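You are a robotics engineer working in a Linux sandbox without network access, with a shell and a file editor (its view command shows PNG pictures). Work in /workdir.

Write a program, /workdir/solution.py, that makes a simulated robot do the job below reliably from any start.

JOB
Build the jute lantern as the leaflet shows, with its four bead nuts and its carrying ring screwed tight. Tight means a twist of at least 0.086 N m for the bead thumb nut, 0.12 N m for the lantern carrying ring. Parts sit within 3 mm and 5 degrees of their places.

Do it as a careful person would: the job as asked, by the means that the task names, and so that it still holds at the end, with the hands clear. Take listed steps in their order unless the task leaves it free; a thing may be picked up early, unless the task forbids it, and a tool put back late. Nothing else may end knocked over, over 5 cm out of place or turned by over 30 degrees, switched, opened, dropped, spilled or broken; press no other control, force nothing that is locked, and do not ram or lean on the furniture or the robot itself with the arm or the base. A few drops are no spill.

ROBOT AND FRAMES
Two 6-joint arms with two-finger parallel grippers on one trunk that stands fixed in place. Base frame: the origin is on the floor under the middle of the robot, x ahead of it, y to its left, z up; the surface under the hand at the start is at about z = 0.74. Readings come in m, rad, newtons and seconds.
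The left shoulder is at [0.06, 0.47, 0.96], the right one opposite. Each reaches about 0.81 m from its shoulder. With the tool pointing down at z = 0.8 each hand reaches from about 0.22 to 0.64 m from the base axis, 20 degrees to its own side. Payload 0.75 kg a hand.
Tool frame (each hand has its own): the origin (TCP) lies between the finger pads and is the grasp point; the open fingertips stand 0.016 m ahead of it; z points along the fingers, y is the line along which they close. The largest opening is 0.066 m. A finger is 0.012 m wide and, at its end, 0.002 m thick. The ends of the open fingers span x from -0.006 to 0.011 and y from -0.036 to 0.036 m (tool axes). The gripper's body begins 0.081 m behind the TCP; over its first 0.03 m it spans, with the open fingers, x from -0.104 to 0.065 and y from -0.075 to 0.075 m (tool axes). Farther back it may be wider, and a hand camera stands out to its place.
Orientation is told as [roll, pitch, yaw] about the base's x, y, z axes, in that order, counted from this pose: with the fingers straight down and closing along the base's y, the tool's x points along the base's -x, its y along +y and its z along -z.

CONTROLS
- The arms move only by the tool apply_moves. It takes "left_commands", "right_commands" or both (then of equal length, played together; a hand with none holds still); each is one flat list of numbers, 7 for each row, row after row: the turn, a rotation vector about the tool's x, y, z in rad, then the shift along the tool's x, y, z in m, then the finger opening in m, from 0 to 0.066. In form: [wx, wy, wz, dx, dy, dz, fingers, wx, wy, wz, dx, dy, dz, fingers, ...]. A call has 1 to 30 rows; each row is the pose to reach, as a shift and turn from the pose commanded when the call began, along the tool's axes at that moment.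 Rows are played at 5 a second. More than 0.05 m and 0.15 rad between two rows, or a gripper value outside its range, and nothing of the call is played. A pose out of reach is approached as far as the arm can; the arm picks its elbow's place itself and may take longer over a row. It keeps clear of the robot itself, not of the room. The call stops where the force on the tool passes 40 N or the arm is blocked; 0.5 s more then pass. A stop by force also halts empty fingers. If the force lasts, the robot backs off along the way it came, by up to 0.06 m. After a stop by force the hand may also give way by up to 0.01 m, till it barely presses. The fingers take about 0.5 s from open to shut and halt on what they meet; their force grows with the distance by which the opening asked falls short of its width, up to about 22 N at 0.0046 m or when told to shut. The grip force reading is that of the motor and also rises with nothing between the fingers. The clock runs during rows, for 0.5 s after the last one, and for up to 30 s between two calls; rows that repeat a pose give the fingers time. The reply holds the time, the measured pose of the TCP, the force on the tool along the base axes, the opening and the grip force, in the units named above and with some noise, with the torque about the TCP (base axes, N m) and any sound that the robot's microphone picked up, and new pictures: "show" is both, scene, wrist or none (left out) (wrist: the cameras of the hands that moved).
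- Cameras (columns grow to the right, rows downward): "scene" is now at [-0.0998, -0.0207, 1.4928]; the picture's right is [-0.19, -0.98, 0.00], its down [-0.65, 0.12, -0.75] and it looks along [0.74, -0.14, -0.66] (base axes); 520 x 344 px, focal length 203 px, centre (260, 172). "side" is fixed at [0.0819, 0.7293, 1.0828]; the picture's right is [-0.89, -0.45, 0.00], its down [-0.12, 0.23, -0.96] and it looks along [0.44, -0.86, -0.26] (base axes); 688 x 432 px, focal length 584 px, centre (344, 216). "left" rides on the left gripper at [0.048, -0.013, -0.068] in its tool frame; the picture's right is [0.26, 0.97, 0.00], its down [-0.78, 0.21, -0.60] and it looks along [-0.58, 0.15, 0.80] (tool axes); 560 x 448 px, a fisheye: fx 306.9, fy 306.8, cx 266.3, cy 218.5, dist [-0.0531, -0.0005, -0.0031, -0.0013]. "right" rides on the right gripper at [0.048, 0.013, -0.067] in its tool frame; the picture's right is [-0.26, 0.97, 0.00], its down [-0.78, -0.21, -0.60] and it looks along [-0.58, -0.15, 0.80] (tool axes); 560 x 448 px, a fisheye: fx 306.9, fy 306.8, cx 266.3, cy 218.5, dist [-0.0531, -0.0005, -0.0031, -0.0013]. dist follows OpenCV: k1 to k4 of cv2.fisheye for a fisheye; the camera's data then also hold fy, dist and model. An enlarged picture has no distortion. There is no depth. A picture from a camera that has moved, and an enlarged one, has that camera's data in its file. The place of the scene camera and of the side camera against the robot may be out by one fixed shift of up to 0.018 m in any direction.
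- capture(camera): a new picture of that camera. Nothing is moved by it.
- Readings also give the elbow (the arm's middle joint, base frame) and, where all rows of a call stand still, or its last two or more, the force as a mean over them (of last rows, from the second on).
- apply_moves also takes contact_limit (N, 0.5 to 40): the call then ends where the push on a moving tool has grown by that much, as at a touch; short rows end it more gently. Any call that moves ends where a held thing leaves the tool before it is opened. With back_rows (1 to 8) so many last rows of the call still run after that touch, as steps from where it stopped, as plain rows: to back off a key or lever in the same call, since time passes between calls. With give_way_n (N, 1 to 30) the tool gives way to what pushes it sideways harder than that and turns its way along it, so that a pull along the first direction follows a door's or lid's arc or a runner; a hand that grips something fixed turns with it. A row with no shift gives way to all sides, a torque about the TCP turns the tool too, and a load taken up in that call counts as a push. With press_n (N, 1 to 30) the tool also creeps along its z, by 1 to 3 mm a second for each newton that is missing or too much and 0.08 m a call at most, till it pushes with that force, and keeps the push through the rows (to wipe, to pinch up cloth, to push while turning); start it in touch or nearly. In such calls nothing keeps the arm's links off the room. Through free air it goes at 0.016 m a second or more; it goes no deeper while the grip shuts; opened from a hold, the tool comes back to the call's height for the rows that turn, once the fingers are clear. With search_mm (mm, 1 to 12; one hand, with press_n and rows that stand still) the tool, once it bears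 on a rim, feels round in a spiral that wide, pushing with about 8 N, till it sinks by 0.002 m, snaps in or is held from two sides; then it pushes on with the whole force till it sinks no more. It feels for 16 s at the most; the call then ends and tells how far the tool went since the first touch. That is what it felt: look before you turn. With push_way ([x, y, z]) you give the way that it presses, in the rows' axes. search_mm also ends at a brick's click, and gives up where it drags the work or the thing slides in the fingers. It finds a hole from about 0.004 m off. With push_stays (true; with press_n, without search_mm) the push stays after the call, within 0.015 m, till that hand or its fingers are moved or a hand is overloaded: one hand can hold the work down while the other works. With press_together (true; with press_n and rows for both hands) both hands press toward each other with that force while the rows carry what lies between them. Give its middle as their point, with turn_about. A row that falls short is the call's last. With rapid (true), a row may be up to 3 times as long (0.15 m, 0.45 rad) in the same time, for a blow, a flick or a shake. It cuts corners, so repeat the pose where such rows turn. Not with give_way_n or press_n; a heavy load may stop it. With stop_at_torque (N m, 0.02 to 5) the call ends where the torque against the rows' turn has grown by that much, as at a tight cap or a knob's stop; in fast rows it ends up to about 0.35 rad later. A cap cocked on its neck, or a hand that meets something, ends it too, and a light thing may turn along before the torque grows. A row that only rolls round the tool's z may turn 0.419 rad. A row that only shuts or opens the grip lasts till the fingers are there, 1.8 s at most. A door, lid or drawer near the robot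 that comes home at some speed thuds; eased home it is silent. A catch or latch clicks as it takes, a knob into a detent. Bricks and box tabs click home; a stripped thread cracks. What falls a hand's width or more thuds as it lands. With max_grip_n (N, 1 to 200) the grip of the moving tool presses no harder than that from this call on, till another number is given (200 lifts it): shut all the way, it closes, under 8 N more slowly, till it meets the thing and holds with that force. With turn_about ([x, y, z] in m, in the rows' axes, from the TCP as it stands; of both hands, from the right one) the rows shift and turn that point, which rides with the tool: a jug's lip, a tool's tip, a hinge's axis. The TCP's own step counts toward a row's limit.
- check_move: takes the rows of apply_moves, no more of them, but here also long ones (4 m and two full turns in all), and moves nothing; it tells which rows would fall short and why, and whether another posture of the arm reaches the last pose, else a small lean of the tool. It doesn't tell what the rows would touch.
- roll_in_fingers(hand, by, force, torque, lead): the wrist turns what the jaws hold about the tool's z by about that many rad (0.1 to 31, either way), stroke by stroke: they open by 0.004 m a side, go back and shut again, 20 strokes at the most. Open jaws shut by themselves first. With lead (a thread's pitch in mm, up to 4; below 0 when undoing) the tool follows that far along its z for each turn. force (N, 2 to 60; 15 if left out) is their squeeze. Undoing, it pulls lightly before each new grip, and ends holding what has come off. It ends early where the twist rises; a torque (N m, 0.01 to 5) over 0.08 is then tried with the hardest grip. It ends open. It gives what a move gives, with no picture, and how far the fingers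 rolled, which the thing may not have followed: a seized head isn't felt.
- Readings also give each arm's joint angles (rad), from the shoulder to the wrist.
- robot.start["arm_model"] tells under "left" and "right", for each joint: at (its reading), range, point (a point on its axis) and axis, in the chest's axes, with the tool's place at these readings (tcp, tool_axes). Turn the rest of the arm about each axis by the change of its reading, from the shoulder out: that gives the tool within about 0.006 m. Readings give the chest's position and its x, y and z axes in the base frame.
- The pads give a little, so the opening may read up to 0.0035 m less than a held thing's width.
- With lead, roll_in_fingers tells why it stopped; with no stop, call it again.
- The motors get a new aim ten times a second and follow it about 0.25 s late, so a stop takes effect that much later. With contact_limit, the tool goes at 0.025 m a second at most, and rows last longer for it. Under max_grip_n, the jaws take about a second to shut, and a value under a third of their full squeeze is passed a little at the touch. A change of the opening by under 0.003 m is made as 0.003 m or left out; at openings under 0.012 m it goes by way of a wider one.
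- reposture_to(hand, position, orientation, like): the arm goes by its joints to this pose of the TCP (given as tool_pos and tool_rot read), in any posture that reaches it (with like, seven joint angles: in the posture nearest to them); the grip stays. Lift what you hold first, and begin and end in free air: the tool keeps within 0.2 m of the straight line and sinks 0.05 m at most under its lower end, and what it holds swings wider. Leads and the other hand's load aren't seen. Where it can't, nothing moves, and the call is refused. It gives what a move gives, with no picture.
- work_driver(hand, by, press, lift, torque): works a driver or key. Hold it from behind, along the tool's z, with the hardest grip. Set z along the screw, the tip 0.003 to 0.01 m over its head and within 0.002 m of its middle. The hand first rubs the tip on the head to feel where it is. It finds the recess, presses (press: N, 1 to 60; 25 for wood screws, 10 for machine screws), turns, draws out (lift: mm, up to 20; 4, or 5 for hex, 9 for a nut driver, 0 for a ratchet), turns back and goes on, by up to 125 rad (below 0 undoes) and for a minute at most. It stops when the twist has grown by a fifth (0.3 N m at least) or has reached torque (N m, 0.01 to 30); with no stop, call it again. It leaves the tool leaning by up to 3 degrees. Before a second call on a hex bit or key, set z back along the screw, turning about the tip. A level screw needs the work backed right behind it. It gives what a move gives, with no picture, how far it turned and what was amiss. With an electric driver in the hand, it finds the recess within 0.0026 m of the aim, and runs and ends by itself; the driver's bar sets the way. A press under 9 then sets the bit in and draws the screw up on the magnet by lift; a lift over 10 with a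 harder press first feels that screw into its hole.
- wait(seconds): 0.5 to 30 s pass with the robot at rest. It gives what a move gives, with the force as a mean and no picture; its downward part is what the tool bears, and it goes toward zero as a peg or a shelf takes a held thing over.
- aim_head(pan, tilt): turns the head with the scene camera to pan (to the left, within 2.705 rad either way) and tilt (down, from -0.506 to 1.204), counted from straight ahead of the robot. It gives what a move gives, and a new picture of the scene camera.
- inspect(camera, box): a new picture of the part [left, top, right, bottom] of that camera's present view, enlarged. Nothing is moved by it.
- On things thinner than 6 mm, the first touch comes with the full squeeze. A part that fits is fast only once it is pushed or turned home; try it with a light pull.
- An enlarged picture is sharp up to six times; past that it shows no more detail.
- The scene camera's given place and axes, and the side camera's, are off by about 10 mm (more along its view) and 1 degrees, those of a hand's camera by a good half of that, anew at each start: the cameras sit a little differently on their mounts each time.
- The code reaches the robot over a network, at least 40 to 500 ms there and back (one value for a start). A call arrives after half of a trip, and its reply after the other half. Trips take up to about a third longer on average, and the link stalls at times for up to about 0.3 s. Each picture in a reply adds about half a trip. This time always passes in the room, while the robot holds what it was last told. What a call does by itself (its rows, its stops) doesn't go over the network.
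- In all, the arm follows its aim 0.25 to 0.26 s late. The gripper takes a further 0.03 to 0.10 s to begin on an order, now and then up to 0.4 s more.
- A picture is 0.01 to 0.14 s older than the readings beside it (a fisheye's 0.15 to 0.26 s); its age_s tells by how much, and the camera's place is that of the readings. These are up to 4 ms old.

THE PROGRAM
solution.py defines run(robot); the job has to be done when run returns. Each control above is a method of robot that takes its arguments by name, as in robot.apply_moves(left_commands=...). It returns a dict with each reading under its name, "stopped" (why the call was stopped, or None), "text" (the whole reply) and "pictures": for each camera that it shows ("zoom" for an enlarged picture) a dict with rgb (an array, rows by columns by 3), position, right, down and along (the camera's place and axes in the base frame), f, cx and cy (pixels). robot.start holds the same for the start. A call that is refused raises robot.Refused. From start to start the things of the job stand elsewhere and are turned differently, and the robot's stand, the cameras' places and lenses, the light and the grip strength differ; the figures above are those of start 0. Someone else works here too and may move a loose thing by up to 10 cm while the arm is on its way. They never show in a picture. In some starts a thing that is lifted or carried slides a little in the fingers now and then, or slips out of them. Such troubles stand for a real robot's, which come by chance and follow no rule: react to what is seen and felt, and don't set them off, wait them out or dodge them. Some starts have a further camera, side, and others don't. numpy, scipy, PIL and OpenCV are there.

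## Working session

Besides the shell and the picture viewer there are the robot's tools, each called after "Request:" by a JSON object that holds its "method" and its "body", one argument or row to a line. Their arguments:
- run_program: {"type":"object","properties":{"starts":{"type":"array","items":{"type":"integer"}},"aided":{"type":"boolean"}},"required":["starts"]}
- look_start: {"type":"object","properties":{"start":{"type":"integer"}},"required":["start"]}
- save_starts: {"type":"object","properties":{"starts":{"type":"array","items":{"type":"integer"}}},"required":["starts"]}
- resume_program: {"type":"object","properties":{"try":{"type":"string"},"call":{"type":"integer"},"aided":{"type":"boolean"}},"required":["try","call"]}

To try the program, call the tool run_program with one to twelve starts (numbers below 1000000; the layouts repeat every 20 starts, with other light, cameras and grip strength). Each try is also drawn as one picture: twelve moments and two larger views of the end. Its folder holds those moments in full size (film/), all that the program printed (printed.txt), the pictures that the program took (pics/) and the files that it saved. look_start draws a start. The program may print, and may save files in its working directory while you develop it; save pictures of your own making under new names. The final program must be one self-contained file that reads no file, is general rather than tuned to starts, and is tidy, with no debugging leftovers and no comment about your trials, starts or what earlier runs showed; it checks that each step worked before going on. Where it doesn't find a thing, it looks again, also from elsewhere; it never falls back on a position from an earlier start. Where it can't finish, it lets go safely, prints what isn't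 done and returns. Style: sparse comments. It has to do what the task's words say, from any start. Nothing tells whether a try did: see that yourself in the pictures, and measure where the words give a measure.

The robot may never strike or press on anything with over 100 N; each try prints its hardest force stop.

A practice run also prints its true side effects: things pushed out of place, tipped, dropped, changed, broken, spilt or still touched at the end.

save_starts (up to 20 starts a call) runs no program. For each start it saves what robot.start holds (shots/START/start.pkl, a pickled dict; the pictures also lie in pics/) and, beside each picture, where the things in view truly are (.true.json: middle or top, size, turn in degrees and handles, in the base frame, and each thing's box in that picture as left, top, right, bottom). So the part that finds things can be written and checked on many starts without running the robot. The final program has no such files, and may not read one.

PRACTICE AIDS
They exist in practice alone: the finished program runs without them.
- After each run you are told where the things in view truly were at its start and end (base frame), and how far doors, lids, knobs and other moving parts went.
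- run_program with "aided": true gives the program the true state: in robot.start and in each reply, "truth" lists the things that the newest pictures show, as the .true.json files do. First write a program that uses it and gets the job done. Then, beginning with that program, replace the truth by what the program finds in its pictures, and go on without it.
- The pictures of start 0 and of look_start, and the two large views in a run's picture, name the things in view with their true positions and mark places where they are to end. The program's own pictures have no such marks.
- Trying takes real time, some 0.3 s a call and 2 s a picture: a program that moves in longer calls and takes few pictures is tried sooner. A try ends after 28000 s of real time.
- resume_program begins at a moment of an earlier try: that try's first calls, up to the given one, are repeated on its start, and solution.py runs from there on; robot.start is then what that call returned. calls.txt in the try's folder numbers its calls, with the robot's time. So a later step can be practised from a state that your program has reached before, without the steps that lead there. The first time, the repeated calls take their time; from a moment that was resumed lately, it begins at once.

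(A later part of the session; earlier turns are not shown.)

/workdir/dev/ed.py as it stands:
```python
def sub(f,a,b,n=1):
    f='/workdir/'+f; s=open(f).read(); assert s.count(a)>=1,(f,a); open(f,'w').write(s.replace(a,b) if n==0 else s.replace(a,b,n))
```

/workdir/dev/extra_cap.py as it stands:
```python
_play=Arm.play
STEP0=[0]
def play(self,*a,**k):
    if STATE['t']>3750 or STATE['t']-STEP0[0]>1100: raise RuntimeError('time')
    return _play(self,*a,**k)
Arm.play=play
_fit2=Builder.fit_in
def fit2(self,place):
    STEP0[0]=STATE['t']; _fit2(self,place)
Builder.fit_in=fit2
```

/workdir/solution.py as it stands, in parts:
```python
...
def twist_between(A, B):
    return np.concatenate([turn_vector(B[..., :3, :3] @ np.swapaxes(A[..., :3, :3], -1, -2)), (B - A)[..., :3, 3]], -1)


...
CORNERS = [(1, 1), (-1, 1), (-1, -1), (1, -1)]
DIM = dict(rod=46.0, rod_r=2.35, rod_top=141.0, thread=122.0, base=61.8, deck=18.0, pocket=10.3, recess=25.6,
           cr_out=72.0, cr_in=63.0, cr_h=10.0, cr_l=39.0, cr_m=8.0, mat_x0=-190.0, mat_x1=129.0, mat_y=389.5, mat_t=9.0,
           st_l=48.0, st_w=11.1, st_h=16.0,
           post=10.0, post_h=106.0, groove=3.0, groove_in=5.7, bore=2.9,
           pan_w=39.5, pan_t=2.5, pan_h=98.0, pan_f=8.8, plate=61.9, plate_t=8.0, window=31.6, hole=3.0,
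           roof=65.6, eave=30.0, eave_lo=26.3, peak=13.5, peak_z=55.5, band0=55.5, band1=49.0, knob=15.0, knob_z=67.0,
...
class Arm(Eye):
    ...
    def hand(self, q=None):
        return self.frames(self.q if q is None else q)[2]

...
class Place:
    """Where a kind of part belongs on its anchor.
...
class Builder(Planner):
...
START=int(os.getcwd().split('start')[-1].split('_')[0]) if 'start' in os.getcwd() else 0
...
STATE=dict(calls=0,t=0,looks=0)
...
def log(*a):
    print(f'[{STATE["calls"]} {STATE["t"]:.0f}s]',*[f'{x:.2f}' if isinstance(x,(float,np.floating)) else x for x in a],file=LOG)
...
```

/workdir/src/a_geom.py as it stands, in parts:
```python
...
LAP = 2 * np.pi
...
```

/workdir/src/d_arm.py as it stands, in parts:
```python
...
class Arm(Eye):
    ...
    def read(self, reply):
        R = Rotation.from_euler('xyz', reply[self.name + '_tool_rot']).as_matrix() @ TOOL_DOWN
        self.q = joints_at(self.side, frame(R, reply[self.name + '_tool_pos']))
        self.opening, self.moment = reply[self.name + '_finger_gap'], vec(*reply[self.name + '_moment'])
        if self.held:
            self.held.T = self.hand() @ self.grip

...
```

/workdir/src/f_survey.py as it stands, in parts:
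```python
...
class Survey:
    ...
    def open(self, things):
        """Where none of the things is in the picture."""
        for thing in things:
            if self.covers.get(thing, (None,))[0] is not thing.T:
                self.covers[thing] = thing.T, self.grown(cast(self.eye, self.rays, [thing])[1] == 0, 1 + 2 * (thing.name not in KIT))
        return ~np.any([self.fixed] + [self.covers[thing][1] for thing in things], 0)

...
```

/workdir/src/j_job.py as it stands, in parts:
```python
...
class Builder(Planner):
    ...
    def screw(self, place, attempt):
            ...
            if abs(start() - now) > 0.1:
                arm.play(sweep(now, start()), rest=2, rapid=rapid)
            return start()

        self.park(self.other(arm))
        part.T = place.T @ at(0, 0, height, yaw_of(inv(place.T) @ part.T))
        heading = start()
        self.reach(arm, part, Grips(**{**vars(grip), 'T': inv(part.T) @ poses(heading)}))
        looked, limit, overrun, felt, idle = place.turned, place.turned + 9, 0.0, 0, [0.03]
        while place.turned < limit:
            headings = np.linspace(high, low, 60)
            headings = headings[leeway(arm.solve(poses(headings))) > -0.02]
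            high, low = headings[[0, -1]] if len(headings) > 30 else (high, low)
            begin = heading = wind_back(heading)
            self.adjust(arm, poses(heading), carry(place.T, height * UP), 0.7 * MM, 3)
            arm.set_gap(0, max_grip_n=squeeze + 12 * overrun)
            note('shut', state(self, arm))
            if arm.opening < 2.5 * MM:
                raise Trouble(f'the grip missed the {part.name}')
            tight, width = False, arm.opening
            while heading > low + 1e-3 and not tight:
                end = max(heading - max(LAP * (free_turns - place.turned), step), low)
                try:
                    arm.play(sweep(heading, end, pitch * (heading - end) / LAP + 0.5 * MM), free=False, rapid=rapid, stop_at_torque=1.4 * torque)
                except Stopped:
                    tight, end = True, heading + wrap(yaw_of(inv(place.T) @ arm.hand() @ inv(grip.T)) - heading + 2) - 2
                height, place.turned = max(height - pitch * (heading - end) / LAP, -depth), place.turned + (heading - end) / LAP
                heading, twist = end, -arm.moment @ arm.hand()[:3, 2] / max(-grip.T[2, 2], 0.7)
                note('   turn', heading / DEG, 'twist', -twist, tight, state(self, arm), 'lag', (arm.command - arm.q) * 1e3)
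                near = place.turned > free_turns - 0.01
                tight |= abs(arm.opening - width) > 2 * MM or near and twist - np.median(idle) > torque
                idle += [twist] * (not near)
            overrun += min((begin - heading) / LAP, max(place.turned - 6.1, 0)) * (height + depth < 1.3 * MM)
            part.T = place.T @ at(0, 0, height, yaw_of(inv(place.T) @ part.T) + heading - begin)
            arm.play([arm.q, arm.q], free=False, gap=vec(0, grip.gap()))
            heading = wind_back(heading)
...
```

```bash
cd /workdir && cat src/h_hands.py src/g_grips.py
```

```text
# ---------------------------------------------------------------- basic skills

LIFT = 0.036
# The parts that give in a grip, and the squeeze to hold them with.
SOFT = dict(roof=7, ring=12)


class Place:
    """Where a kind of part belongs on its anchor.

    On its way in it can catch at the mouths, and from the drops it slides home by itself: both are heights over that place.
    """

    def __init__(self, kind, anchor, point, mouths, yaw=0.0, label=None, guides=(), slack=1.3, drops=()):
        self.kind, self.anchor, self.label, self.guides = kind, anchor, label, list(guides)
        self.search, self.turned = 0.45 * MM, 0.0
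        self.turns, self.drops = TURNS['nut' if kind == 'ring' else kind], vec(0, *drops) * MM
        self.offset, self.mouths, self.slack = at(*vec(*point) * MM, yaw), [mouth * MM for mouth in mouths], slack * MM

    @property
    def T(self):
        return self.anchor.T @ self.offset

    def miss(self, part):
        """How far the part is off sideways, how high it stands, and by how much it leans."""
        local = inv(self.T) @ part.T
        return norm(local[:2, 3]), local[2, 3], lean_of(local)

    def rise(self, part):
        """How high the part's highest side stands over its seat."""
        _, height, lean = self.miss(part)
        return height + max(lean - 0.7 * DEG, 0) * part.shape.width

    def has_entered(self, part):
        aside, height, lean = self.miss(part)
        return aside < 12 * MM and height < self.mouths[0] + 2 * MM and lean < 12 * DEG

    def turn_of(self, part):
        """That one of the part's equal turns which it is nearest to."""
        return min(self.turns, key=lambda T: abs(yaw_of(inv(self.T @ T) @ part.T)))

    def confine(self, part):
        """A part that is well into its place has only its play to be off sideways."""
        gain = part.cov[:, 3:5] @ np.linalg.inv(part.cov[3:5, 3:5] + np.eye(2) * (0.7 * MM) ** 2)
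        part.T, part.cov = nudged(part.T, gain @ (self.T[:2, 3] - part.p[:2])), part.cov - gain @ part.cov[3:5]

    def settle(self, part):
        """Takes the part to rest flat on its seat."""
        local = inv(self.T) @ part.T
        part.T = self.T @ at(*local[:2, 3], 0, yaw_of(local))


class Worker(Cell):
    def __init__(self, robot):
        super().__init__(robot)
        self.grips = make_grips(self.shapes)

    def tune(self, arm):
        """Learns the arm's errors from a few looks at the base."""
        target, good = vec(-0.02, -0.03 * arm.side, 0.03), 0
        for n, (heading, rise) in enumerate([(35, 50), (5, 30), (85, 35), (45, 70), (50, 22), (20, 45), (70, 55), (30, 35)]):
            def wish(h, r, far):
                return 4 * wrap(h - heading * DEG * arm.side) ** 2 + 6 * (r - rise * DEG) ** 2 + 4 * far

            q = self.viewpoint(arm, target, 0.05, wish, self.landmarks, near=0.33 if n == 0 else 0.2)
            if q is None:
                continue
            self.travel(arm, q, (0.05, 0.016, OPEN, 0.03)[n % 4])
            self.look([arm], spots=[(target, 0.1)])
            good += self.quality > 0.45
            if good < 2 and self.quality < 0.45:
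                good = 0
                arm.start_afresh()
            if n < 3 or np.trace(arm.mount.cov[3:, 3:]) > (2 * MM) ** 2:
                self.find_mount(arm)
            if good == 5:
                return
        if good < 3:
            raise Trouble(f'the {arm.name} hand camera does not make out the base')

    def adjust(self, arm, goal, point, tolerance, tries=5):
        """Trims the hand until the point that it carries (given where it is to be) is within tolerance across."""
        local = carry(inv(goal), point)
        for _ in range(tries):
            hand = arm.hand()
            miss, askew = point - carry(hand, local), norm(twist_between(hand, goal)[:3])
            if norm(miss[:2]) < tolerance and abs(miss[2]) < tolerance + MM and askew < 0.8 * DEG:
                return
            arm.slide(goal if askew > 0.5 * DEG else shifted(hand, miss))

    def spot(self, part):
        return carry(part.T, part.shape.middle), 1.15 * part.shape.radius + 4 * MM

    def holder(self, part):
        return next((arm for arm in self.arms if arm.held is part), None)

    def check_hold(self, arm, eyes, spots, also=(), inside=None):
        """Measures how the held part sits; between flat pads it can slide two ways and pivot."""
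        part, hand = arm.held, arm.hand()
        if not self.has_load(arm):
            raise Trouble(f'the {part.name} has left the {arm.name} hand')
        self.squash(arm)
        x, y, z = hand[:3, :3].T
        ways = vec([*y, *np.cross(y, part.p - carry(hand, TIP))], [0, 0, 0, *x], [0, 0, 0, *z]).T * [2.5 * DEG, 2.5 * MM, 2.5 * MM]
        for wide in (1, 16):
            part.cov = wide * (ways @ ways.T + spread(0.8, 0.8, 0.6, 0.6))
            if inside and wide == 1:
                inside.confine(part)
            for body in also:
                body.cov = spread(0.2, 1, 0.4, 0.3)
            (share, count), *_ = self.look(eyes, [part, *also], spots, starts=16 * int(np.sqrt(wide)))
            if share > 0.5:
                return
        if share < 0.3 and count > 8:
            raise Trouble(f'the {part.name} is not in the {arm.name} hand as it should be')

    def squash(self, arm):
        if arm.held.name in SOFT:
            note('squash', state(self, arm))
            factor = min((arm.opening + 0.7 * MM) / arm.hold.width, 1)
            arm.held.shape = self.shapes[arm.held.name].squashed(arm.grip[1, :3], factor)

    def has_load(self, arm):
        return arm.opening > 0.45 * arm.hold.width

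    def reach(self, arm, part, grip):
        """Brings the open fingers round the part."""
        was, T = part.T, part.T @ grip.T
        self.travel(arm, arm.solve(shifted(T, T[:3, :3] @ grip.out)), grip.gap())
        part.cov = spread(1, 3, 2.5, 1.2)
        (share, count), = self.look([arm], [part], [self.spot(part)])
        change = twist_between(was, part.T)
        if share < 0.3 or count < 10 or norm(change[3:]) > 8 * MM or norm(change[:3]) > 10 * DEG:
            part.shown = 0
            raise Trouble(f'the {part.name} is not where it was')
        T, arm.hold = part.T @ grip.T, grip
        near = shifted(T, T[:3, :3] @ (grip.out - 0.018 * unit(grip.out)))
        arm.slide(near)
        self.adjust(arm, near, carry(near, TIP), 1.0 * MM, 3)
        arm.slide(T, 0.005, free=False)
        self.adjust(arm, T, carry(T, TIP), 1.2 * MM, 2)

    def pick(self, arm, part, grip, T, rise):
        """Takes the part, which lies at T, from the bench or from the other hand."""
        giver, part.T = self.holder(part), T
        if giver:
            giver.take(part)
        else:
            self.park(self.other(arm))
        self.reach(arm, part, grip)
        arm.set_gap(0, rest=1, max_grip_n=SOFT.get(part.name, 200))
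        note('grip', part.name, arm.opening / MM, grip.width / MM, twist_between(part.T @ grip.T, arm.hand()) / U)
        if not -2 * MM < grip.width - arm.opening < (10 if part.name in SOFT else 4) * MM:
            raise Trouble(f'the grip missed the {part.name}')
        arm.take(part)
        arm.grip[1, 3] = inv(grip.T)[1, 3]
        if giver:
            self.let_go(giver)
            self.park(giver)
        elif rise:
            arm.slide(shifted(arm.hand(), UP * rise), 0.006, rest=3, partly=True)
        self.squash(arm)
        part.cov = spread(2.5, 2.5, 1.5, 1.5)
        self.look([arm], [part], [self.spot(part)])

    def let_go(self, arm):
        """Opens as wide as there is room for, and backs off until the fingers are clear."""
        hand, grip = arm.hand(), arm.hold
        out = hand[:3, :3] @ grip.out
        q = arm.solve(shifted(hand, np.outer([0, 0.5, 1], out)))
        things = self.obstacles(arm, [part for part in self.parts if norm(part.p - carry(hand, inv(grip.T)[:3, 3])) < 8 * MM])
        roomy = [share for share in (2, 1.5, 1, 0.75) if clearance(arm.hull(q, grip.gap(share)), things, 0.01).min() > 3 * MM]
        arm.play([arm.q], free=False)
        if arm.held:
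            arm.held.shape, arm.held = self.shapes[arm.held.name], None
        arm.set_gap(grip.gap(max(roomy, default=0.5)), max_grip_n=200)
        arm.hold = None
        arm.slide(shifted(hand, out), 0.007, rest=3, partly=True)

    def watch(self, arm, point, radius, skip):
        """Brings the idle hand's camera to see the point across the working hand's line of sight."""
        helper, way = self.other(arm), point - arm.camera().p

        def wish(heading, rise, far):
            return 1.2 * np.cos(heading - np.arctan2(way[1], way[0])) ** 2 + 4 * far + 1.5 * (rise - 0.55) ** 2

        q = self.viewpoint(helper, point, radius, wish, skip, near=0.19, also=[arm.held.p + 9 * MM * circle(12)])
        if q is None:
            return [arm, self.head]
        self.travel(helper, q)
        return [arm, helper, self.head]

    def bring(self, arm, T, tolerance):
        self.adjust(arm, T @ inv(arm.grip), T[:3, 3], tolerance)

    def lower(self, arm, T):
        arm.slide(T @ inv(arm.grip), 0.003, free=False, rest=3)

    def insert(self, arm, place, goal):
        """Lowers the held part to its place in short steps, pecking at each mouth and wherever else it catches."""
        part, top, goal = arm.held, place.mouths[0], inv(place.T) @ goal
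        drop, goal[2, 3] = goal[2, 3], 0
        floor, bias = drop if drop > MM else -3 * MM, 0 * UP
        misses, due, guided, inside = 0, np.inf, False, False
        radius = max(0.03, 1.1 * norm(part.shape.corners[:, :2], axis=1).max())

        def over(height, misses=0):
            aside = bias + (0.45 * MM if inside else place.search) * np.sqrt(misses // 2) * rot_z(2.4 * misses)[:, 0]
            return shifted(place.T @ goal @ at(0, 0, 0, 0.4 * MM / part.shape.width * (0, 1, -1)[misses % 3]), aside + UP * height)

        if not place.has_entered(part):
            self.park(self.other(arm))
            self.travel(arm, arm.solve(over(top + 0.014) @ inv(arm.grip)))
        eyes = self.watch(arm, over(top)[:3, 3], 0.7 * radius, [part, self.base, *place.guides])
        for _ in range(50):
            spot = over(0)[:3, 3] + UP * np.clip(part.p[2] - over(0)[2, 3] - 5 * MM, 0, top)
            watching = ([arm], [], ()) if guided else (eyes, [(spot, radius)], place.guides)
            self.check_hold(arm, *watching, inside and place)
            height = place.miss(part)[1]
            note('insert', part.name, 'h', height / MM, 'due', due / MM, 'misses', misses, twist_between(over(height), part.T)[:5] / U[:5], arm.moment)
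            if height < place.slack + drop:
                return
            height = place.rise(part)
            mouth = max([m for m in place.mouths if m < height + 2 * MM], default=0)
            if height > due and arm.has_crept():
                continue
            if height > due:
                misses, mouth = misses + 1, max(mouth, height)
                if misses > 14:
                    break
                self.jostled()
                bias = np.clip(bias + (place.T[:3, 3] - part.p) * vec(0.5, 0.5, 0) * inside, -1.5 * MM, 1.5 * MM)
                arm.slide(over(mouth + 4 * MM) @ inv(arm.grip), 0.004)
            elif due < np.inf and not guided:
                misses = 0
            inside = mouth < top - 2 * MM
            if height > mouth + 20 * MM or not mouth:
                aim = max(height - 26 * MM, mouth + 4 * MM if mouth else floor)
                due, guided = aim + 6 * MM if aim > 0 else place.slack, aim > max(mouth, drop) + 16 * MM
                self.lower(arm, over(aim))
            else:
                self.bring(arm, over(mouth + 2.5 * MM, misses), 0.5 * MM)
                due, guided = max(mouth - 2 * MM, place.slack), False
                self.lower(arm, over(max(mouth - 6 * MM, floor), misses))
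        place.search = min(place.search + 0.4 * MM, 1.3 * MM)
        raise Trouble(f'the {part.name} does not go in')

    def set_down(self, arm, T):
        part = arm.held
        self.park(self.other(arm))
        self.travel(arm, arm.solve(shifted(T, UP * 0.018) @ inv(arm.grip)))
        self.check_hold(arm, [arm, self.head], [self.spot(part)])
        self.bring(arm, shifted(T, UP * 0.005), 2 * MM)
        self.lower(arm, shifted(T, -UP * 0.003))
        if part.p[2] > T[2, 3] + 4 * MM:
            raise Trouble(f'something lies under the {part.name}')
        self.let_go(arm)
        part.T, part.cov = T, spread(1, 3, 2.5, 0.5)
        self.look([arm], [part], [self.spot(part)])

    def slot_in(self, slot, arm, T):
        self.insert(arm, slot, T)
        self.let_go(arm)

    def hand_over(self, giver, T, grip, turn_by):
        part = giver.held
        self.park(self.other(giver))
        self.travel(giver, giver.solve(T @ inv(giver.grip)))
        self.check_hold(giver, [giver], [self.spot(part)])
        self.pick(self.other(giver), part, grip, part.T @ turn_by, 0)

    def arc(self, arm, part, T):
        """The best sweep of this hand round the part at T: its cost, the arm, the grip and the first and last heading."""
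        things, headings = self.obstacles(arm, [part], False), np.arange(180, -540, -4) * DEG
        best = np.inf, arm, None, 0, 0
        for grip in self.grips['turn ' + part.name]:
            poses = T @ frame(rot_z(headings[:90])) @ grip.T
            q = arm.solve(poses)
            fine = (leeway(q) > 0.03) & (np.abs(q - np.roll(q, 1, 0)).max(1) < 0.2)
            fine &= leeway(arm.solve(shifted(poses, poses[:, :3, :3] @ grip.out))) > 0
            if fine.any():
                fine[fine] = clearance(arm.hull(q[fine], grip.gap()), things, 0.01) > 2 * MM
            for start, end in np.flatnonzero(np.diff(np.r_[0, fine, fine, 0].astype(int))).reshape(-1, 2):
                spare = max(end - start - 54, 0) // 2
                high, low = headings[start + spare], headings[end - spare - 1]
                if high - low > 0.3:
                    best = min(best, (grip.cost + 2 / (high - low), arm, grip, high, low), key=first)
        return best

# ---------------------------------------------------------------- grips, and the choice among them

TIP = vec(3.9, 0, 16) * MM


def spins(count):
    return frame(rot_z(np.arange(count) * LAP / count))


class Grips:
    """A table of ways to hold a part: the hand's pose T in the part's frame, the width held, the way out and a cost."""

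    def __init__(self, **columns):
        vars(self).update(columns)

    def __getitem__(self, rows):
        return Grips(**{name: column[rows] for name, column in vars(self).items()})

    def __add__(self, more):
        return Grips(**{name: np.concatenate([column, getattr(more, name)]) for name, column in vars(self).items()})

    def gap(self, share=1.0):
        return np.minimum(self.width + share * self.spare, OPEN)


def grips_on(shape, R, point, past, width, cost, spare=14, upward=False):
    """The fingertips go past the point by so many mm, open wider than the part by spare, and leave backward or upward."""
    each = np.ones(len(R))
    tip = (point + R[:, :, 2] * np.reshape(past, (-1, 1))) * MM
    away = np.outer(each, UP) if upward else -R[:, :, 2]
    inside = np.where(away > 0, shape.corners.max(0) - tip, tip - shape.corners.min(0)) + 5 * MM * np.abs(R[:, :, 0])
    back = (inside / np.maximum(np.abs(away), 1e-6)).min(1) + 0.02
    grips = Grips(T=frame(R, tip - R @ TIP), out=(away[:, None] @ R)[:, 0] * back[:, None],
                  width=width * each * MM, spare=spare * each * MM, cost=cost * each)
    hand = hand_spheres(1)
    points = carry(grips.T, hand[:, :3]) + (R[:, :, 1] * grips.gap(0.5)[:, None])[:, None] * hand[:, 4:]
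    return grips[clearance(np.insert(points, 3, hand[:, 3], 2), [Body('part', frame(), shape)], MM) > 0]


def tilts(limit, step=7):
    return np.arange(-(limit // step), limit // step + 1) * step * DEG


def make_grips(shapes):
    grips = {}

    def add(name, *row, **options):
        more = grips_on(shapes[name.split()[-1]], *row, **options)
        grips[name] = grips[name] + more if name in grips else more

    tilt, lean = grid(tilts(70, 5), tilts(10, 5))
    add('socket', pointing(0, tilt, lean), np.outer(12 + 2 * (np.abs(tilt) > 0.9), UP), 2, 50, 0.4 * tilt ** 2 + 12 * lean ** 2, spare=12)
    tilt, way = grid(tilts(66, 3), [-1, 1])
    add('socket', pointing(0, tilt), np.outer(way, [0, 23, 0]) + [0, 0, 12], 2, 6, 1.5 + 0.4 * tilt ** 2, spare=9, upward=True)
    tilt, lean, height = grid(tilts(84, 6), tilts(10, 5), [22, 33])
    add('candle', pointing(0, tilt, lean), np.outer(height, UP), 1, 38, 0.4 * tilt ** 2 + 12 * lean ** 2, spare=12)
    tilt = tilts(144, 12)[np.abs(tilts(144, 12)) > 1.6]
    add('candle', pointing(0, tilt), (0, 0, 22), 1, 38, 0.5, spare=12)
    heading, tilt, height, past = grid(np.arange(8) * 45 * DEG, tilts(77), [40, 55, 70, 85, 95], [8, 3])
    corner = np.abs(np.sin(2 * heading))
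    add('post', pointing(heading, tilt), np.outer(height, UP), past, 20 + 8.3 * corner,
        0.4 * tilt ** 2 + 1.5 * corner + ((height - 75) / 60) ** 2 + 0.4 * (past < 8))
    tilt, along, height = grid(tilts(84), [-30, -18, 0, 18, 30], [78, 90])
    add('panel', pointing(np.pi / 2, tilt), np.c_[0 * along, along, height], 5, 5, 0.4 * tilt ** 2 + (along / 45) ** 2, spare=11)
    tilt, way, height = grid(vec(49, 63, 77, 91) * DEG, [-1, 1], [45, 62])
    add('panel', pointing(np.pi / 2, way * tilt), np.c_[0 * way, -30 * way, height], 5, 5, 0.6 + 0.4 * tilt ** 2, spare=11)
    tilt, way, along = grid(tilts(63), [-1, 1], [-14, 0, 14])
    add('plate', pointing(0, tilt), np.c_[along, way * 46.75, 0 * way + 3], 1, 30.3, 0.4 * tilt ** 2 + (along / 20) ** 2, upward=True)
    heading, tilt = grid(np.arange(0, 90, 10) * DEG, tilts(70))
    add('roof', pointing(heading, tilt), (0, 0, 62), 2, 2 * DIM['knob'], 0.4 * tilt ** 2)
    tilt = tilts(77)
    add('nut', pointing(0, tilt), (0, 0, 0), 3.5, 20.5, 0.4 * tilt ** 2)
    add('nut', pointing(0, tilt), (0, 0, 0), 1.0, 20.5, 1 + 0.4 * tilt ** 2, spare=9)
    tilt, loop = tilts(112), 2 * (DIM['ring'] + DIM['ring_t'])
    add('ring', pointing(np.pi / 2, tilt), (0, 0, DIM['ring_z']), 2.5, loop, 0.2 * tilt ** 2)
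    tilt = tilt[np.abs(tilt) > 1.1]
    add('ring', pointing(np.pi / 2, tilt), (0, 0, 6.5), 3, 2 * DIM['hub'], 0.3 + 0.2 * tilt ** 2)
    tilt = tilts(70, 10)
    add('turn nut', pointing(0, tilt), (0, 0, 0.5), 3.5, 20.5, 0.5 * tilt ** 2, spare=9)
    add('turn ring', pointing(np.pi / 2, tilt), (0, 0, DIM['ring_z']), 4, loop, 0.5 * tilt ** 2, spare=18)
    return grips


# The turns that leave a part as it is; some may also be taken up the other way round.
TURNS = dict(socket=spins(60), candle=spins(48), post=spins(1), panel=spins(2), plate=spins(4), roof=spins(4), nut=spins(24),
             ring=spins(2))
FLIPS = dict(post=frame(turn(np.pi * unit(vec(1, 1, 0))), UP * DIM['post_h'] * MM), nut=frame(rot_x(np.pi)))


class Stage:
    """The cost of each grip on a part at each of its poses, for one arm; room for the hand is checked on demand."""

    def __init__(self, arm, grips, poses, rise, things, spare=1.0, lax=False):
        self.arm, self.grips, self.poses, self.things, self.gap = arm, grips, poses, things, grips.gap(spare)
        self.least = -(4 if lax else 2) * MM
        T = poses[:, None] @ grips.T
        back = (T[..., :3, :3] @ grips.out[..., None])[..., 0]
        self.q = np.stack([arm.solve(shifted(T, step)) for step in (0, back, back / 2, UP * rise, UP * rise / 3)])
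        free = np.maximum(leeway(self.q).min(0), -1)
        fine = (free > -0.05 * lax) & (np.abs(self.q - self.q[0]).max((0, 3)) < 1.2)
        self.cost = np.where(fine, 0.5 * np.exp(-free / 0.12) + 0.03 * self.q[0, ..., 3] ** 2, np.inf)
        self.checked = ~fine

    def check(self, bound, count):
        """Checks the entries with the lowest bound on the whole plan's cost."""
        bound = np.where(self.checked, np.inf, bound)
        k, j = np.unravel_index(np.argsort(bound, axis=None)[:min(np.isfinite(bound).sum(), count)], bound.shape)
        room = np.full(len(k), 0.012)
        for n, q in enumerate(self.q):
            live = room > self.least
            if live.any():
                gap = self.gap[j[live]] if n < 3 else self.grips.width[j[live]]
                room[live] = np.minimum(room[live], clearance(self.arm.hull(q[k[live], j[live]], gap), self.things, 0.012))
        self.cost[k, j] += np.where(room > self.least, 3 * np.exp(-np.maximum(room, self.least) / (2 * MM)), np.inf)
        self.checked[k, j] = True


def cheapest(*stages, limit=np.inf):
    """The cheapest grip that serves all the stages: its cost, its row and the part's pose at each stage."""
    for n in range(200):
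        lows = [stage.cost.min(0) for stage in stages]
        total = stages[0].grips.cost + sum(lows)
        j = int(total.argmin())
        picks = [int(stage.cost[:, j].argmin()) for stage in stages]
        if not total[j] < limit:
            break
        if all(stage.checked[k, j] for stage, k in zip(stages, picks)):
            return total[j], j, [stage.poses[k] for stage, k in zip(stages, picks)]
        for stage, low in zip(stages, lows):
            stage.check(stage.cost + total - np.where(np.isfinite(low), low, 0), 100 + 20 * n)
    return np.inf, None, None
```

```bash
cd /workdir && cat dev/mock.py dev/harness.py; cat tools/build_log.py
```

```text
"""Kinematic dry run of the whole job: python3 dev/mock.py [-v] [-kinds] layouts"""
exec(open('/workdir/dev/harness.py').read())
VERB='-v' in sys.argv
RINGS={1:(-140,-374,-7,-51),5:(-63,-352,-13,-54),6:(-188,-287,49,-27),7:(-145,-289,-31,-46),8:(-69,-411,-9,56),11:(128,-436,-3,57),13:(-71,-278,-13,-54),14:(39,-359,-2,56),15:(-112,-392,-57,-3),9:(30,-345,-2,56)}
OUT=[]
def note(*a):
    if VERB and a[0] not in('insert','shut','   turn','STROKE','grip'): log(*a)
    if a[0]=='PLAN': OUT.append(f'{a[3]and a[3][:3]}{a[4]and a[4][0].upper()}{a[2]:.1f}')
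    if a[0]=='TROUBLE': OUT.append(f'!!{a[1]}')
    if a[0]=='ARC': OUT.append(f'arc{a[2][0].upper()}{a[4]-a[5]:.0f}@{a[3]:.0f}')
state=lambda *a:''
class Fake:
    class Refused(Exception): pass
    def __init__(s,n): s.start=pickle.load(open(f'/workdir/shots/{n%20}/start.pkl','rb')); s.T={}; s.gap=dict(left=OPEN,right=OPEN); s.low=1
    def reply(s,stopped=None):
        r=dict(stopped=stopped)
        for k,T in s.T.items(): r.update({k+'_tool_pos':T[:3,3],k+'_tool_rot':Rotation.from_matrix(T[:3,:3]@TOOL_DOWN).as_euler('xyz'),k+'_finger_gap':s.gap[k],k+'_moment':[0,0,0]})
        return r
    def reposture_to(s,hand,position,orientation,like):
        s.T[hand]=frame(Rotation.from_euler('xyz',orientation).as_matrix()@TOOL_DOWN,position); return s.reply()
    def apply_moves(s,left_commands=None,right_commands=None,**o):
        k='left' if left_commands else 'right'; rows=np.reshape(left_commands or right_commands,(-1,7)); arm=[a for a in s.w.arms if a.name==k][0]
        assert len(rows)<=30 and rows[:,6].min()>=0 and rows[:,6].max()<=OPEN+1e-9
        P=s.T[k]@frame(turn(rows[:,:3]),rows[:,3:6]); STATE['t']+=.2*len(rows)+.9; STATE['calls']+=1
        if 'stop_at_torque' in o and s.place.turned>6: return s.reply('stopped; now the measured')
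        s.T[k]=P[-1]; s.gap[k]=max(rows[-1,6],arm.hold.width-MM if arm.hold else 0)
        q=joints_at(arm.side,P); skip=[p for p in s.w.parts if arm.hold and norm(carry(p.T,p.shape.middle)-arm.hand()[:3,3])<.07 and p.name==s.place.kind]
        s.low=min(s.low,clearance(arm.hull(q,np.maximum(rows[:,6],s.gap[k])),s.w.obstacles(arm,skip),.01).min())
        return s.reply()
Arm.trail=lambda self,q,way:np.zeros(6)
def look(self,eyes,subjects=(),*a,**k):
    STATE['t']+=1.5; self.quality=1; return [(1,100)]*len(subjects)
Cell.look=look
Finder.scan=lambda self:[self.park(a) for a in self.arms]
Finder.survey=lambda *a:None
def examine(self,part):
    self.views=[]; self.peer(*self.spot(part),[part]); return part
Finder.examine=examine
_insert=Worker.insert
def insert(self,arm,place,goal):
    part=arm.held; _insert(self,arm,place,goal); part.T=place.T@place.turn_of(part); arm.take(part)
Worker.insert=insert
Survey.bare=lambda s,p,t:np.ones(len(p),bool)
def setup(n):
    R=Fake(n); w=Builder(R); R.w=w; w.stand_at(at(*-trueB(n))); w.parts=true_parts(w,n); w.overviews=[Survey.__new__(Survey)]
    for p in w.parts:
        if p.name!='panel': p.label=None
    x,y,a,b=RINGS.get(n%20) or list(RINGS.values())[n%10]; Rr=rot_z(np.arctan2(b,a)+np.pi/2)@RING_LYING; sh=w.shapes['ring']
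    w.parts.append(Body('ring',resting(sh,Rr,vec(x,y,0)*MM+Rr@sh.middle),sh))
    if n%20==15: P(w,'candle')[0].T=frame(shortest_turn(UP,unit(vec(56.95,-5.94,0))),vec(154.6,-294.9,9.2)*MM); w.leaflet.T=at(.191,-.033,0,2*DEG)
    for a in w.arms: a.sync(HOME)
    return w,R
if __name__=='__main__':
  only=[a[2:] for a in sys.argv if a.startswith('--')]
  for n in [int(a) for a in sys.argv[1:] if a.isdigit()]:
    w,R=setup(n); t0=time.process_time(); STATE['t']=0; line=[]
    for place in w.places():
        R.place=place; OUT.clear(); R.low=1; t=STATE['t']
        try:
            if only and place.kind not in only: raise Trouble('skip')
            w.persist=lambda step,place:step(place,1)
            w.fit_in(place)
        except Trouble as e:
            if str(e)!='skip': OUT.append(f'FAIL({e})')
            for a in w.arms:
                a.held=a.hold=None; a.sync(HOME)
            if not w.built or w.built[-1].name!=place.kind or norm(w.built[-1].p-place.T[:3,3])>.02:
                c=w.candidates(place); p=min(c,key=lambda p:norm(p.p-place.T[:3,3])); p.T=shifted(place.T,-UP*THREADS.get(place.kind,[0,0])[1]); w.built.append(p)
        if OUT: line.append(f"{place.kind[:3]}: {' '.join(o for i,o in enumerate(OUT) if not i or o!=OUT[i-1])}"+(f' low{R.low/MM:.1f}' if R.low<.5*MM else '')+(f" {STATE['t']-t:.0f}s" if STATE['t']-t>200 else ''))
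    print(n,f"{STATE['t']:.0f}s cpu{time.process_time()-t0:.0f} |",' | '.join(line),flush=True)
exec(open('/workdir/dev/plan1.py').read().split("if __name__")[0].replace('Cell(R)','Builder(R)'))
import traceback
cv2.setNumThreads(1)
START=int(os.getcwd().split('start')[-1].split('_')[0]) if 'start' in os.getcwd() else 0
LOG=open('log.txt','w',buffering=1) if 'runs' in os.getcwd() else sys.stdout
STATE=dict(calls=0,t=0,looks=0)
U=np.r_[[DEG]*3,[MM]*3]
def log(*a):
    print(f'[{STATE["calls"]} {STATE["t"]:.0f}s]',*[f'{x:.2f}' if isinstance(x,(float,np.floating)) else x for x in a],file=LOG)
def note(*a):
    log(*a)
    if a[0]=='TROUBLE' and 'ValueError' in a[1] or 'LinAlg' in str(a[-1]): traceback.print_exc(file=LOG)
SERVO=[]
_send=Arm.send
def send(self,commands,gap,**o):
    q,c=self.q,self.command
    try: _send(self,commands,gap,**o)
    finally: SERVO.append((STATE['calls'],self.name,q,c,commands[-6:],len(commands),self.q,self.lag.copy(),gap,sys._getframe(2).f_code.co_name,sys._getframe(3).f_code.co_name))
Arm.send=send
class Spy:
    def __init__(s,robot): s.r=robot; s.start=robot.start; s.Refused=robot.Refused; s.last=robot.start
    def __getattr__(s,k):
        f=getattr(s.r,k)
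        def g(**kw):
            r=f(**kw); STATE['calls']+=1
            if 'time_s' in r: STATE['t']=r['time_s']
            if 'left_tool_pos' in r: s.last=r
            if r.get('stopped'): log('STOPPED',r['stopped'])
            for line in r.get('text','').split('\n'):
                if k not in('capture','inspect','aim_head') and not line.startswith(('left','right','time_s','chest','head','stopped')) and line.strip(): log('TEXT',line[:200])
            return r
        return g
def pose_text(T): return f'p{T[:3,3]/MM} lean{np.r_[T[:2,2]/DEG]} yaw{yaw_of(T)/DEG:.1f}'
_look=Cell.look
def look(self,eyes,subjects=(),*a,**k):
    before=[e.camera().T for e in eyes]; was=[s.T for s in subjects]; t=time.process_time()
    r=_look(self,eyes,subjects,*a,**k); STATE['looks']+=1; n=STATE['looks']
    log(f'look{n}',f'q={self.quality:.2f}',*[f'{e.name[0]}{twist_between(T,e.camera().T)/U}' for e,T in zip(eyes,before)],'base',twist_between(frame(),self.base.T)[2:5]/U[2:5],f'{time.process_time()-t:.1f}s')
    for s,T,x in zip(subjects,was,r): log('   ',s.name,f'{x[0]:.2f}/{x[1]}',pose_text(s.T),'d',twist_between(T,s.T)/U)
    if self.views:
        os.makedirs('looks',exist_ok=True); W=self.things()
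        sheet([overlay(v,W,self.landmarks+self.built+list(subjects),spacing=9) for v in self.views],f'looks/{n:03d}.jpg',min(3,len(self.views)))
    return r
Cell.look=look
def true_start(w):
    for a in w.arms: a.sync(HOME)
    B=trueB(START)
    pic=w.robot.aim_head(pan=float(np.arctan2(B[1],B[0]+.1)),tilt=0.86)['pictures']['scene']
    w.stand_at(at(*-B)); w.parts=true_parts(w,START)
    cam=Body('scene',shifted(given_pose(pic),-B),cov=spread(1,1,15,15))
    fit([View(pic,cam)],w.things(),[cam],w.landmarks+w.parts,starts=64,rounds=6); cam.cov=cam.cov*9+spread(.1,.1,1,1); w.head.pose=cam
    w.look([w.head],spots=[(vec(0,y,.03),.13) for y in(-.28,0,.28)])
    w.stand_at(w.head.pose.T@inv(given_pose(pic)))
    log('footing',twist_between(at(*-B),w.trunk.T)/U)
def tune(w,a):
    w.tune(a); log(a.name,'errors',a.errors/np.r_[[DEG]*9,[MM]*3,[DEG]*3,[MM]*3],'mount',twist_between(a.given_mount,a.mount.T)/U)
def P(w,kind): return [p for p in w.parts if p.name==kind]
def guarded(go):
    def run(robot):
        try: go(Spy(robot))
        except Exception: traceback.print_exc(file=LOG); print(traceback.format_exc()[-200:])
        pickle.dump(SERVO,open('servo.pkl','wb')); print('calls',STATE['calls'],'robot s',STATE['t'],'cpu',round(time.process_time()),'MB',__import__('resource').getrusage(0).ru_maxrss//1024)
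    return run

def state(w,a): r=w.robot.last; return f"gap {r[a.name+'_finger_gap']*1e3:.1f} F {r[a.name+'_finger_force']} f {np.array(r[a.name+'_ft_force'])} m {np.array(r[a.name+'_moment'])}"
def checkpoint(w,name):
    r=w.robot; views=w.views,w.surveys,w.overviews; w.views=None; w.surveys=w.overviews=[]; objs=[w,w.head,*w.arms]
    for o in objs: o.robot=None
    import types
    def dump(o):
        if isinstance(o,(Body,Eye,Cell)): return o
    sh={id(s):k for k,s in w.shapes.items()}
    class Pk(pickle.Pickler):
        def persistent_id(self,o):
            if isinstance(o,Shape) and id(o) in sh: return ('shape',sh[id(o)])
            if isinstance(o,type) and o.__name__ in globals() and globals()[o.__name__] is o and o.__module__ not in('numpy',): return ('class',o.__name__)
    g=w.grips; w.grips=None; m=w.mishaps; w.mishaps=None
    Pk(open(f'ck_{name}_{STATE["calls"]}_{STATE["t"]:.1f}.pkl','wb')).dump((w,dict(STATE))); w.grips=g; w.mishaps=m; w.views,w.surveys,w.overviews=views
    for o in objs: o.robot=r
    log('CHECKPOINT',name)
def restore(robot):
    t=robot.start['time_s']
    if t<1: return None,None
    f=[f for f in sorted(glob.glob(f'/workdir/runs/*_start{START}*/ck_*_*_*.pkl')) if abs(float(f[:-4].split('_')[-1])-t)<.35][-1]; log('restore',f,t)
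    S={k:m(DIM) for k,m in MAKERS.items()}
    class Un(pickle.Unpickler):
        def persistent_load(self,p): return S[p[1]] if p[0]=='shape' else globals()[p[1]]
    w,st=Un(open(f,'rb')).load(); STATE.update(st); w.grips=make_grips(w.shapes); w.mishaps=(Trouble,robot.Refused,ValueError); w.done=getattr(w,'done',[])
    for o in (w,w.head,*w.arms): o.robot=robot
    return w,os.path.basename(f).split('_')[1]
"""Self-contained build that keeps the notes and logs: python3 tools/build_log.py OUT [extra.py]"""
import glob,sys,re
text=''.join(open(f).read() for f in sorted(glob.glob('/workdir/src/*.py')))
lib=open('/workdir/dev/lib.py').read(); h=open('/workdir/dev/harness.py').read()
tail='\nimport glob,os,pickle,sys,time,json\n'+lib[lib.index('np.set_printoptions'):lib.index('PL=[')]
tail+=h[h.index('import traceback'):h.index('_send=Arm.send')]+h[h.index('class Spy'):h.index('def true_start')]+h[h.index('def P(w'):h.index('def restore')]
tail+='''
_fit_in,_prepare=Builder.fit_in,Builder.prepare
def fit_in(self,place):
    n=len(self.done); log('STEP',n,place.kind); _fit_in(self,place); checkpoint(self,str(n+1))
def prepare(self):
    _prepare(self); checkpoint(self,'0')
Builder.fit_in,Builder.prepare=fit_in,prepare
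'''
if len(sys.argv)>2: tail+=open(sys.argv[2]).read()
tail+='run=guarded(run)\n'
out="import os\nos.environ['OPENBLAS_NUM_THREADS']='1'\n"+text+tail
compile(out,'solution.py','exec'); open(sys.argv[1],'w').write(out); print(out.count('\n'),'lines')
```

```bash
cd /workdir && cat > /tmp/e.py <<'EOF'
exec(open('/workdir/dev/ed.py').read())
sub('src/j_job.py','''        looked, limit, overrun, felt, idle = place.turned, place.turned + 9, 0.0, 0, [0.03]
        while place.turned < limit:
''','''        looked, overrun, felt, idle = place.turned, 0.0, 0, [0.03]
        for _ in range(15 + int(9 * LAP / (high - low))):
''')
sub('src/j_job.py','''                height, place.turned = max(height - pitch * (heading - end) / LAP, -depth), place.turned + (heading - end) / LAP
''','''                height = max(height - pitch * (heading - end) / LAP, -depth)
                place.turned += max(heading - end, 0.1) / LAP
''')
EOF
python3 /tmp/e.py; sed -i 's/>3750/>5000/' dev/extra_cap.py
export OPENBLAS_NUM_THREADS=1; (timeout 400 python3 dev/mock.py 0 1 > /tmp/m1.txt 2>&1 &) ; timeout 400 python3 dev/mock.py 2 5 > /tmp/m2.txt 2>&1; sleep 5; cat /tmp/m1.txt /tmp/m2.txt
```

```text
0 2672s cpu36 | soc: picL3.4 setL3.3 picR2.1 insR1.9 | can: picR0.7 insR0.7 | pos: picL1.1 insL0.8 | pos: picR0.4 insR0.3 | pos: picL0.2 insL0.2 | pos: picR0.1 insR0.1 | pan: picR0.7 insR0.7 | pan: picL0.5 insL0.5 | pan: picL0.6 insL0.5 | pan: picR0.1 insR0.1 | pla: picL0.3 insL0.2 | nut: picR1.0 insR0.3 arcR84@40 377s | nut: picR1.1 insR0.2 arcR132@30 322s | nut: picL1.0 insL0.1 arcR132@30 317s | nut: picR0.6 insR0.1 arcR216@0 225s | roo: picR0.1 insR0.1 | rin: picR0.4 insR0.2 arcR124@40 402s
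1 3077s cpu42 | soc: picL4.1 setL4.1 picR2.8 insR2.7 | can: picR3.3 insR3.3 | pos: picL2.7 insL2.7 | pos: picR1.3 insR1.0 | pos: picR0.4 insR0.4 | pos: picL1.5 setL1.4 picR0.2 insR0.1 | pan: picR3.6 insR3.2 | pan: picL1.6 insL1.5 low-1.0 | pan: picR1.8 insR1.7 low-1.0 | pan: picL2.2 hanL2.1 insR0.3 | pla: picL0.5 insL0.4 | nut: picL1.4 insL0.4 arcL40@40 542s | nut: picR1.6 insR0.2 arcR100@40 347s | nut: picL1.4 insL0.3 arcL112@40 345s | nut: picR2.5 insR1.7 arcR160@20 306s | roo: picR0.2 insR0.1 | rin: picR0.3 insR0.2 arcR92@40 401s
2 3093s cpu45 | soc: picL4.2 setL4.1 picR2.8 insR2.7 | can: picR3.3 insR3.3 | pos: picL2.7 insL2.7 | pos: picR1.3 insR1.0 | pos: picR0.4 insR0.4 | pos: picL1.5 setL1.4 picR0.2 insR0.1 | pan: picR3.6 insR3.2 | pan: picL1.6 insL1.5 low-1.0 | pan: picR1.8 insR1.7 low-1.0 | pan: picL2.2 hanL2.1 insR0.3 | pla: picL0.5 insL0.4 | nut: picR2.1 insR1.4 arcL40@40 542s | nut: picR1.6 insR0.2 arcR100@40 346s | nut: picR1.4 insR0.3 arcL112@40 349s | nut: picR1.1 insR0.1 arcR160@20 321s | roo: picR0.2 insR0.1 | rin: picR0.8 insR0.8 arcR92@40 399s
5 2589s cpu37 | soc: picL2.0 setL1.9 picR0.5 insR0.5 | can: picR0.3 insR0.1 | pos: picR0.6 insR0.5 | pos: picR0.1 insR0.1 | pos: picR0.1 insR0.1 | pos: picR0.2 insR0.1 | pan: picR0.2 insR0.2 | pan: picL2.0 hanL2.0 insR0.1 | pan: picR0.1 insR0.1 | pan: picL2.1 hanL2.0 insR0.1 | pla: picR0.7 insR0.3 | nut: picR1.1 insR0.2 arcR136@30 343s | nut: picR0.6 insR0.1 arcR212@0 225s | nut: picR0.9 insR0.1 arcR216@0 243s | nut: picR3.0 insR1.5 arcR216@0 234s | roo: picR0.0 insR0.0 | rin: picR0.8 insR0.7 arcR156@20 399s
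```

```bash
cd /workdir && cat dev/extra_cap.py > dev/exp_nut2.py && cat >> dev/exp_nut2.py <<'EOF'
_places=Builder.places
def places(self):
    rod=DIM['rod']
    for k in (0,3,1,2): yield Place('nut', self.base, (*np.multiply(CORNERS[k], rod), 139), [9.5], slack=1.5)
Builder.places=places
_screw=Builder.screw
def screw(self,place,attempt):
    if len(self.done)==(START%2)*2: return _screw(self,place,attempt)
Builder.screw=screw
Builder.check_lantern=lambda self:None
N=[0]
_play3=Arm.play
def play3(self,*a,**k):
    if 'stop_at_torque' in k:
        N[0]+=1
        if N[0] in (2,5,8): k['stop_at_torque']=0.02
    if STATE['t']>1000: raise RuntimeError('time')
    return _play3(self,*a,**k)
Arm.play=play3
_sync=Arm.sync
def sync(self,q):
    T,q0,t=self.hand(),self.q,STATE['t']
    try: _sync(self,q)
    except Exception as e: log('SYNC refused',str(e)[:200]); raise
    log('SYNC moved',twist_between(T,self.hand())/U,'dq',(self.q-q0)*1e3,'lag',(self.q-q)*1e3,'dt',STATE['t']-t)
Arm.sync=sync
EOF
python3 tools/build_log.py solution.py dev/exp_nut2.py
```

```text
2498 lines
```

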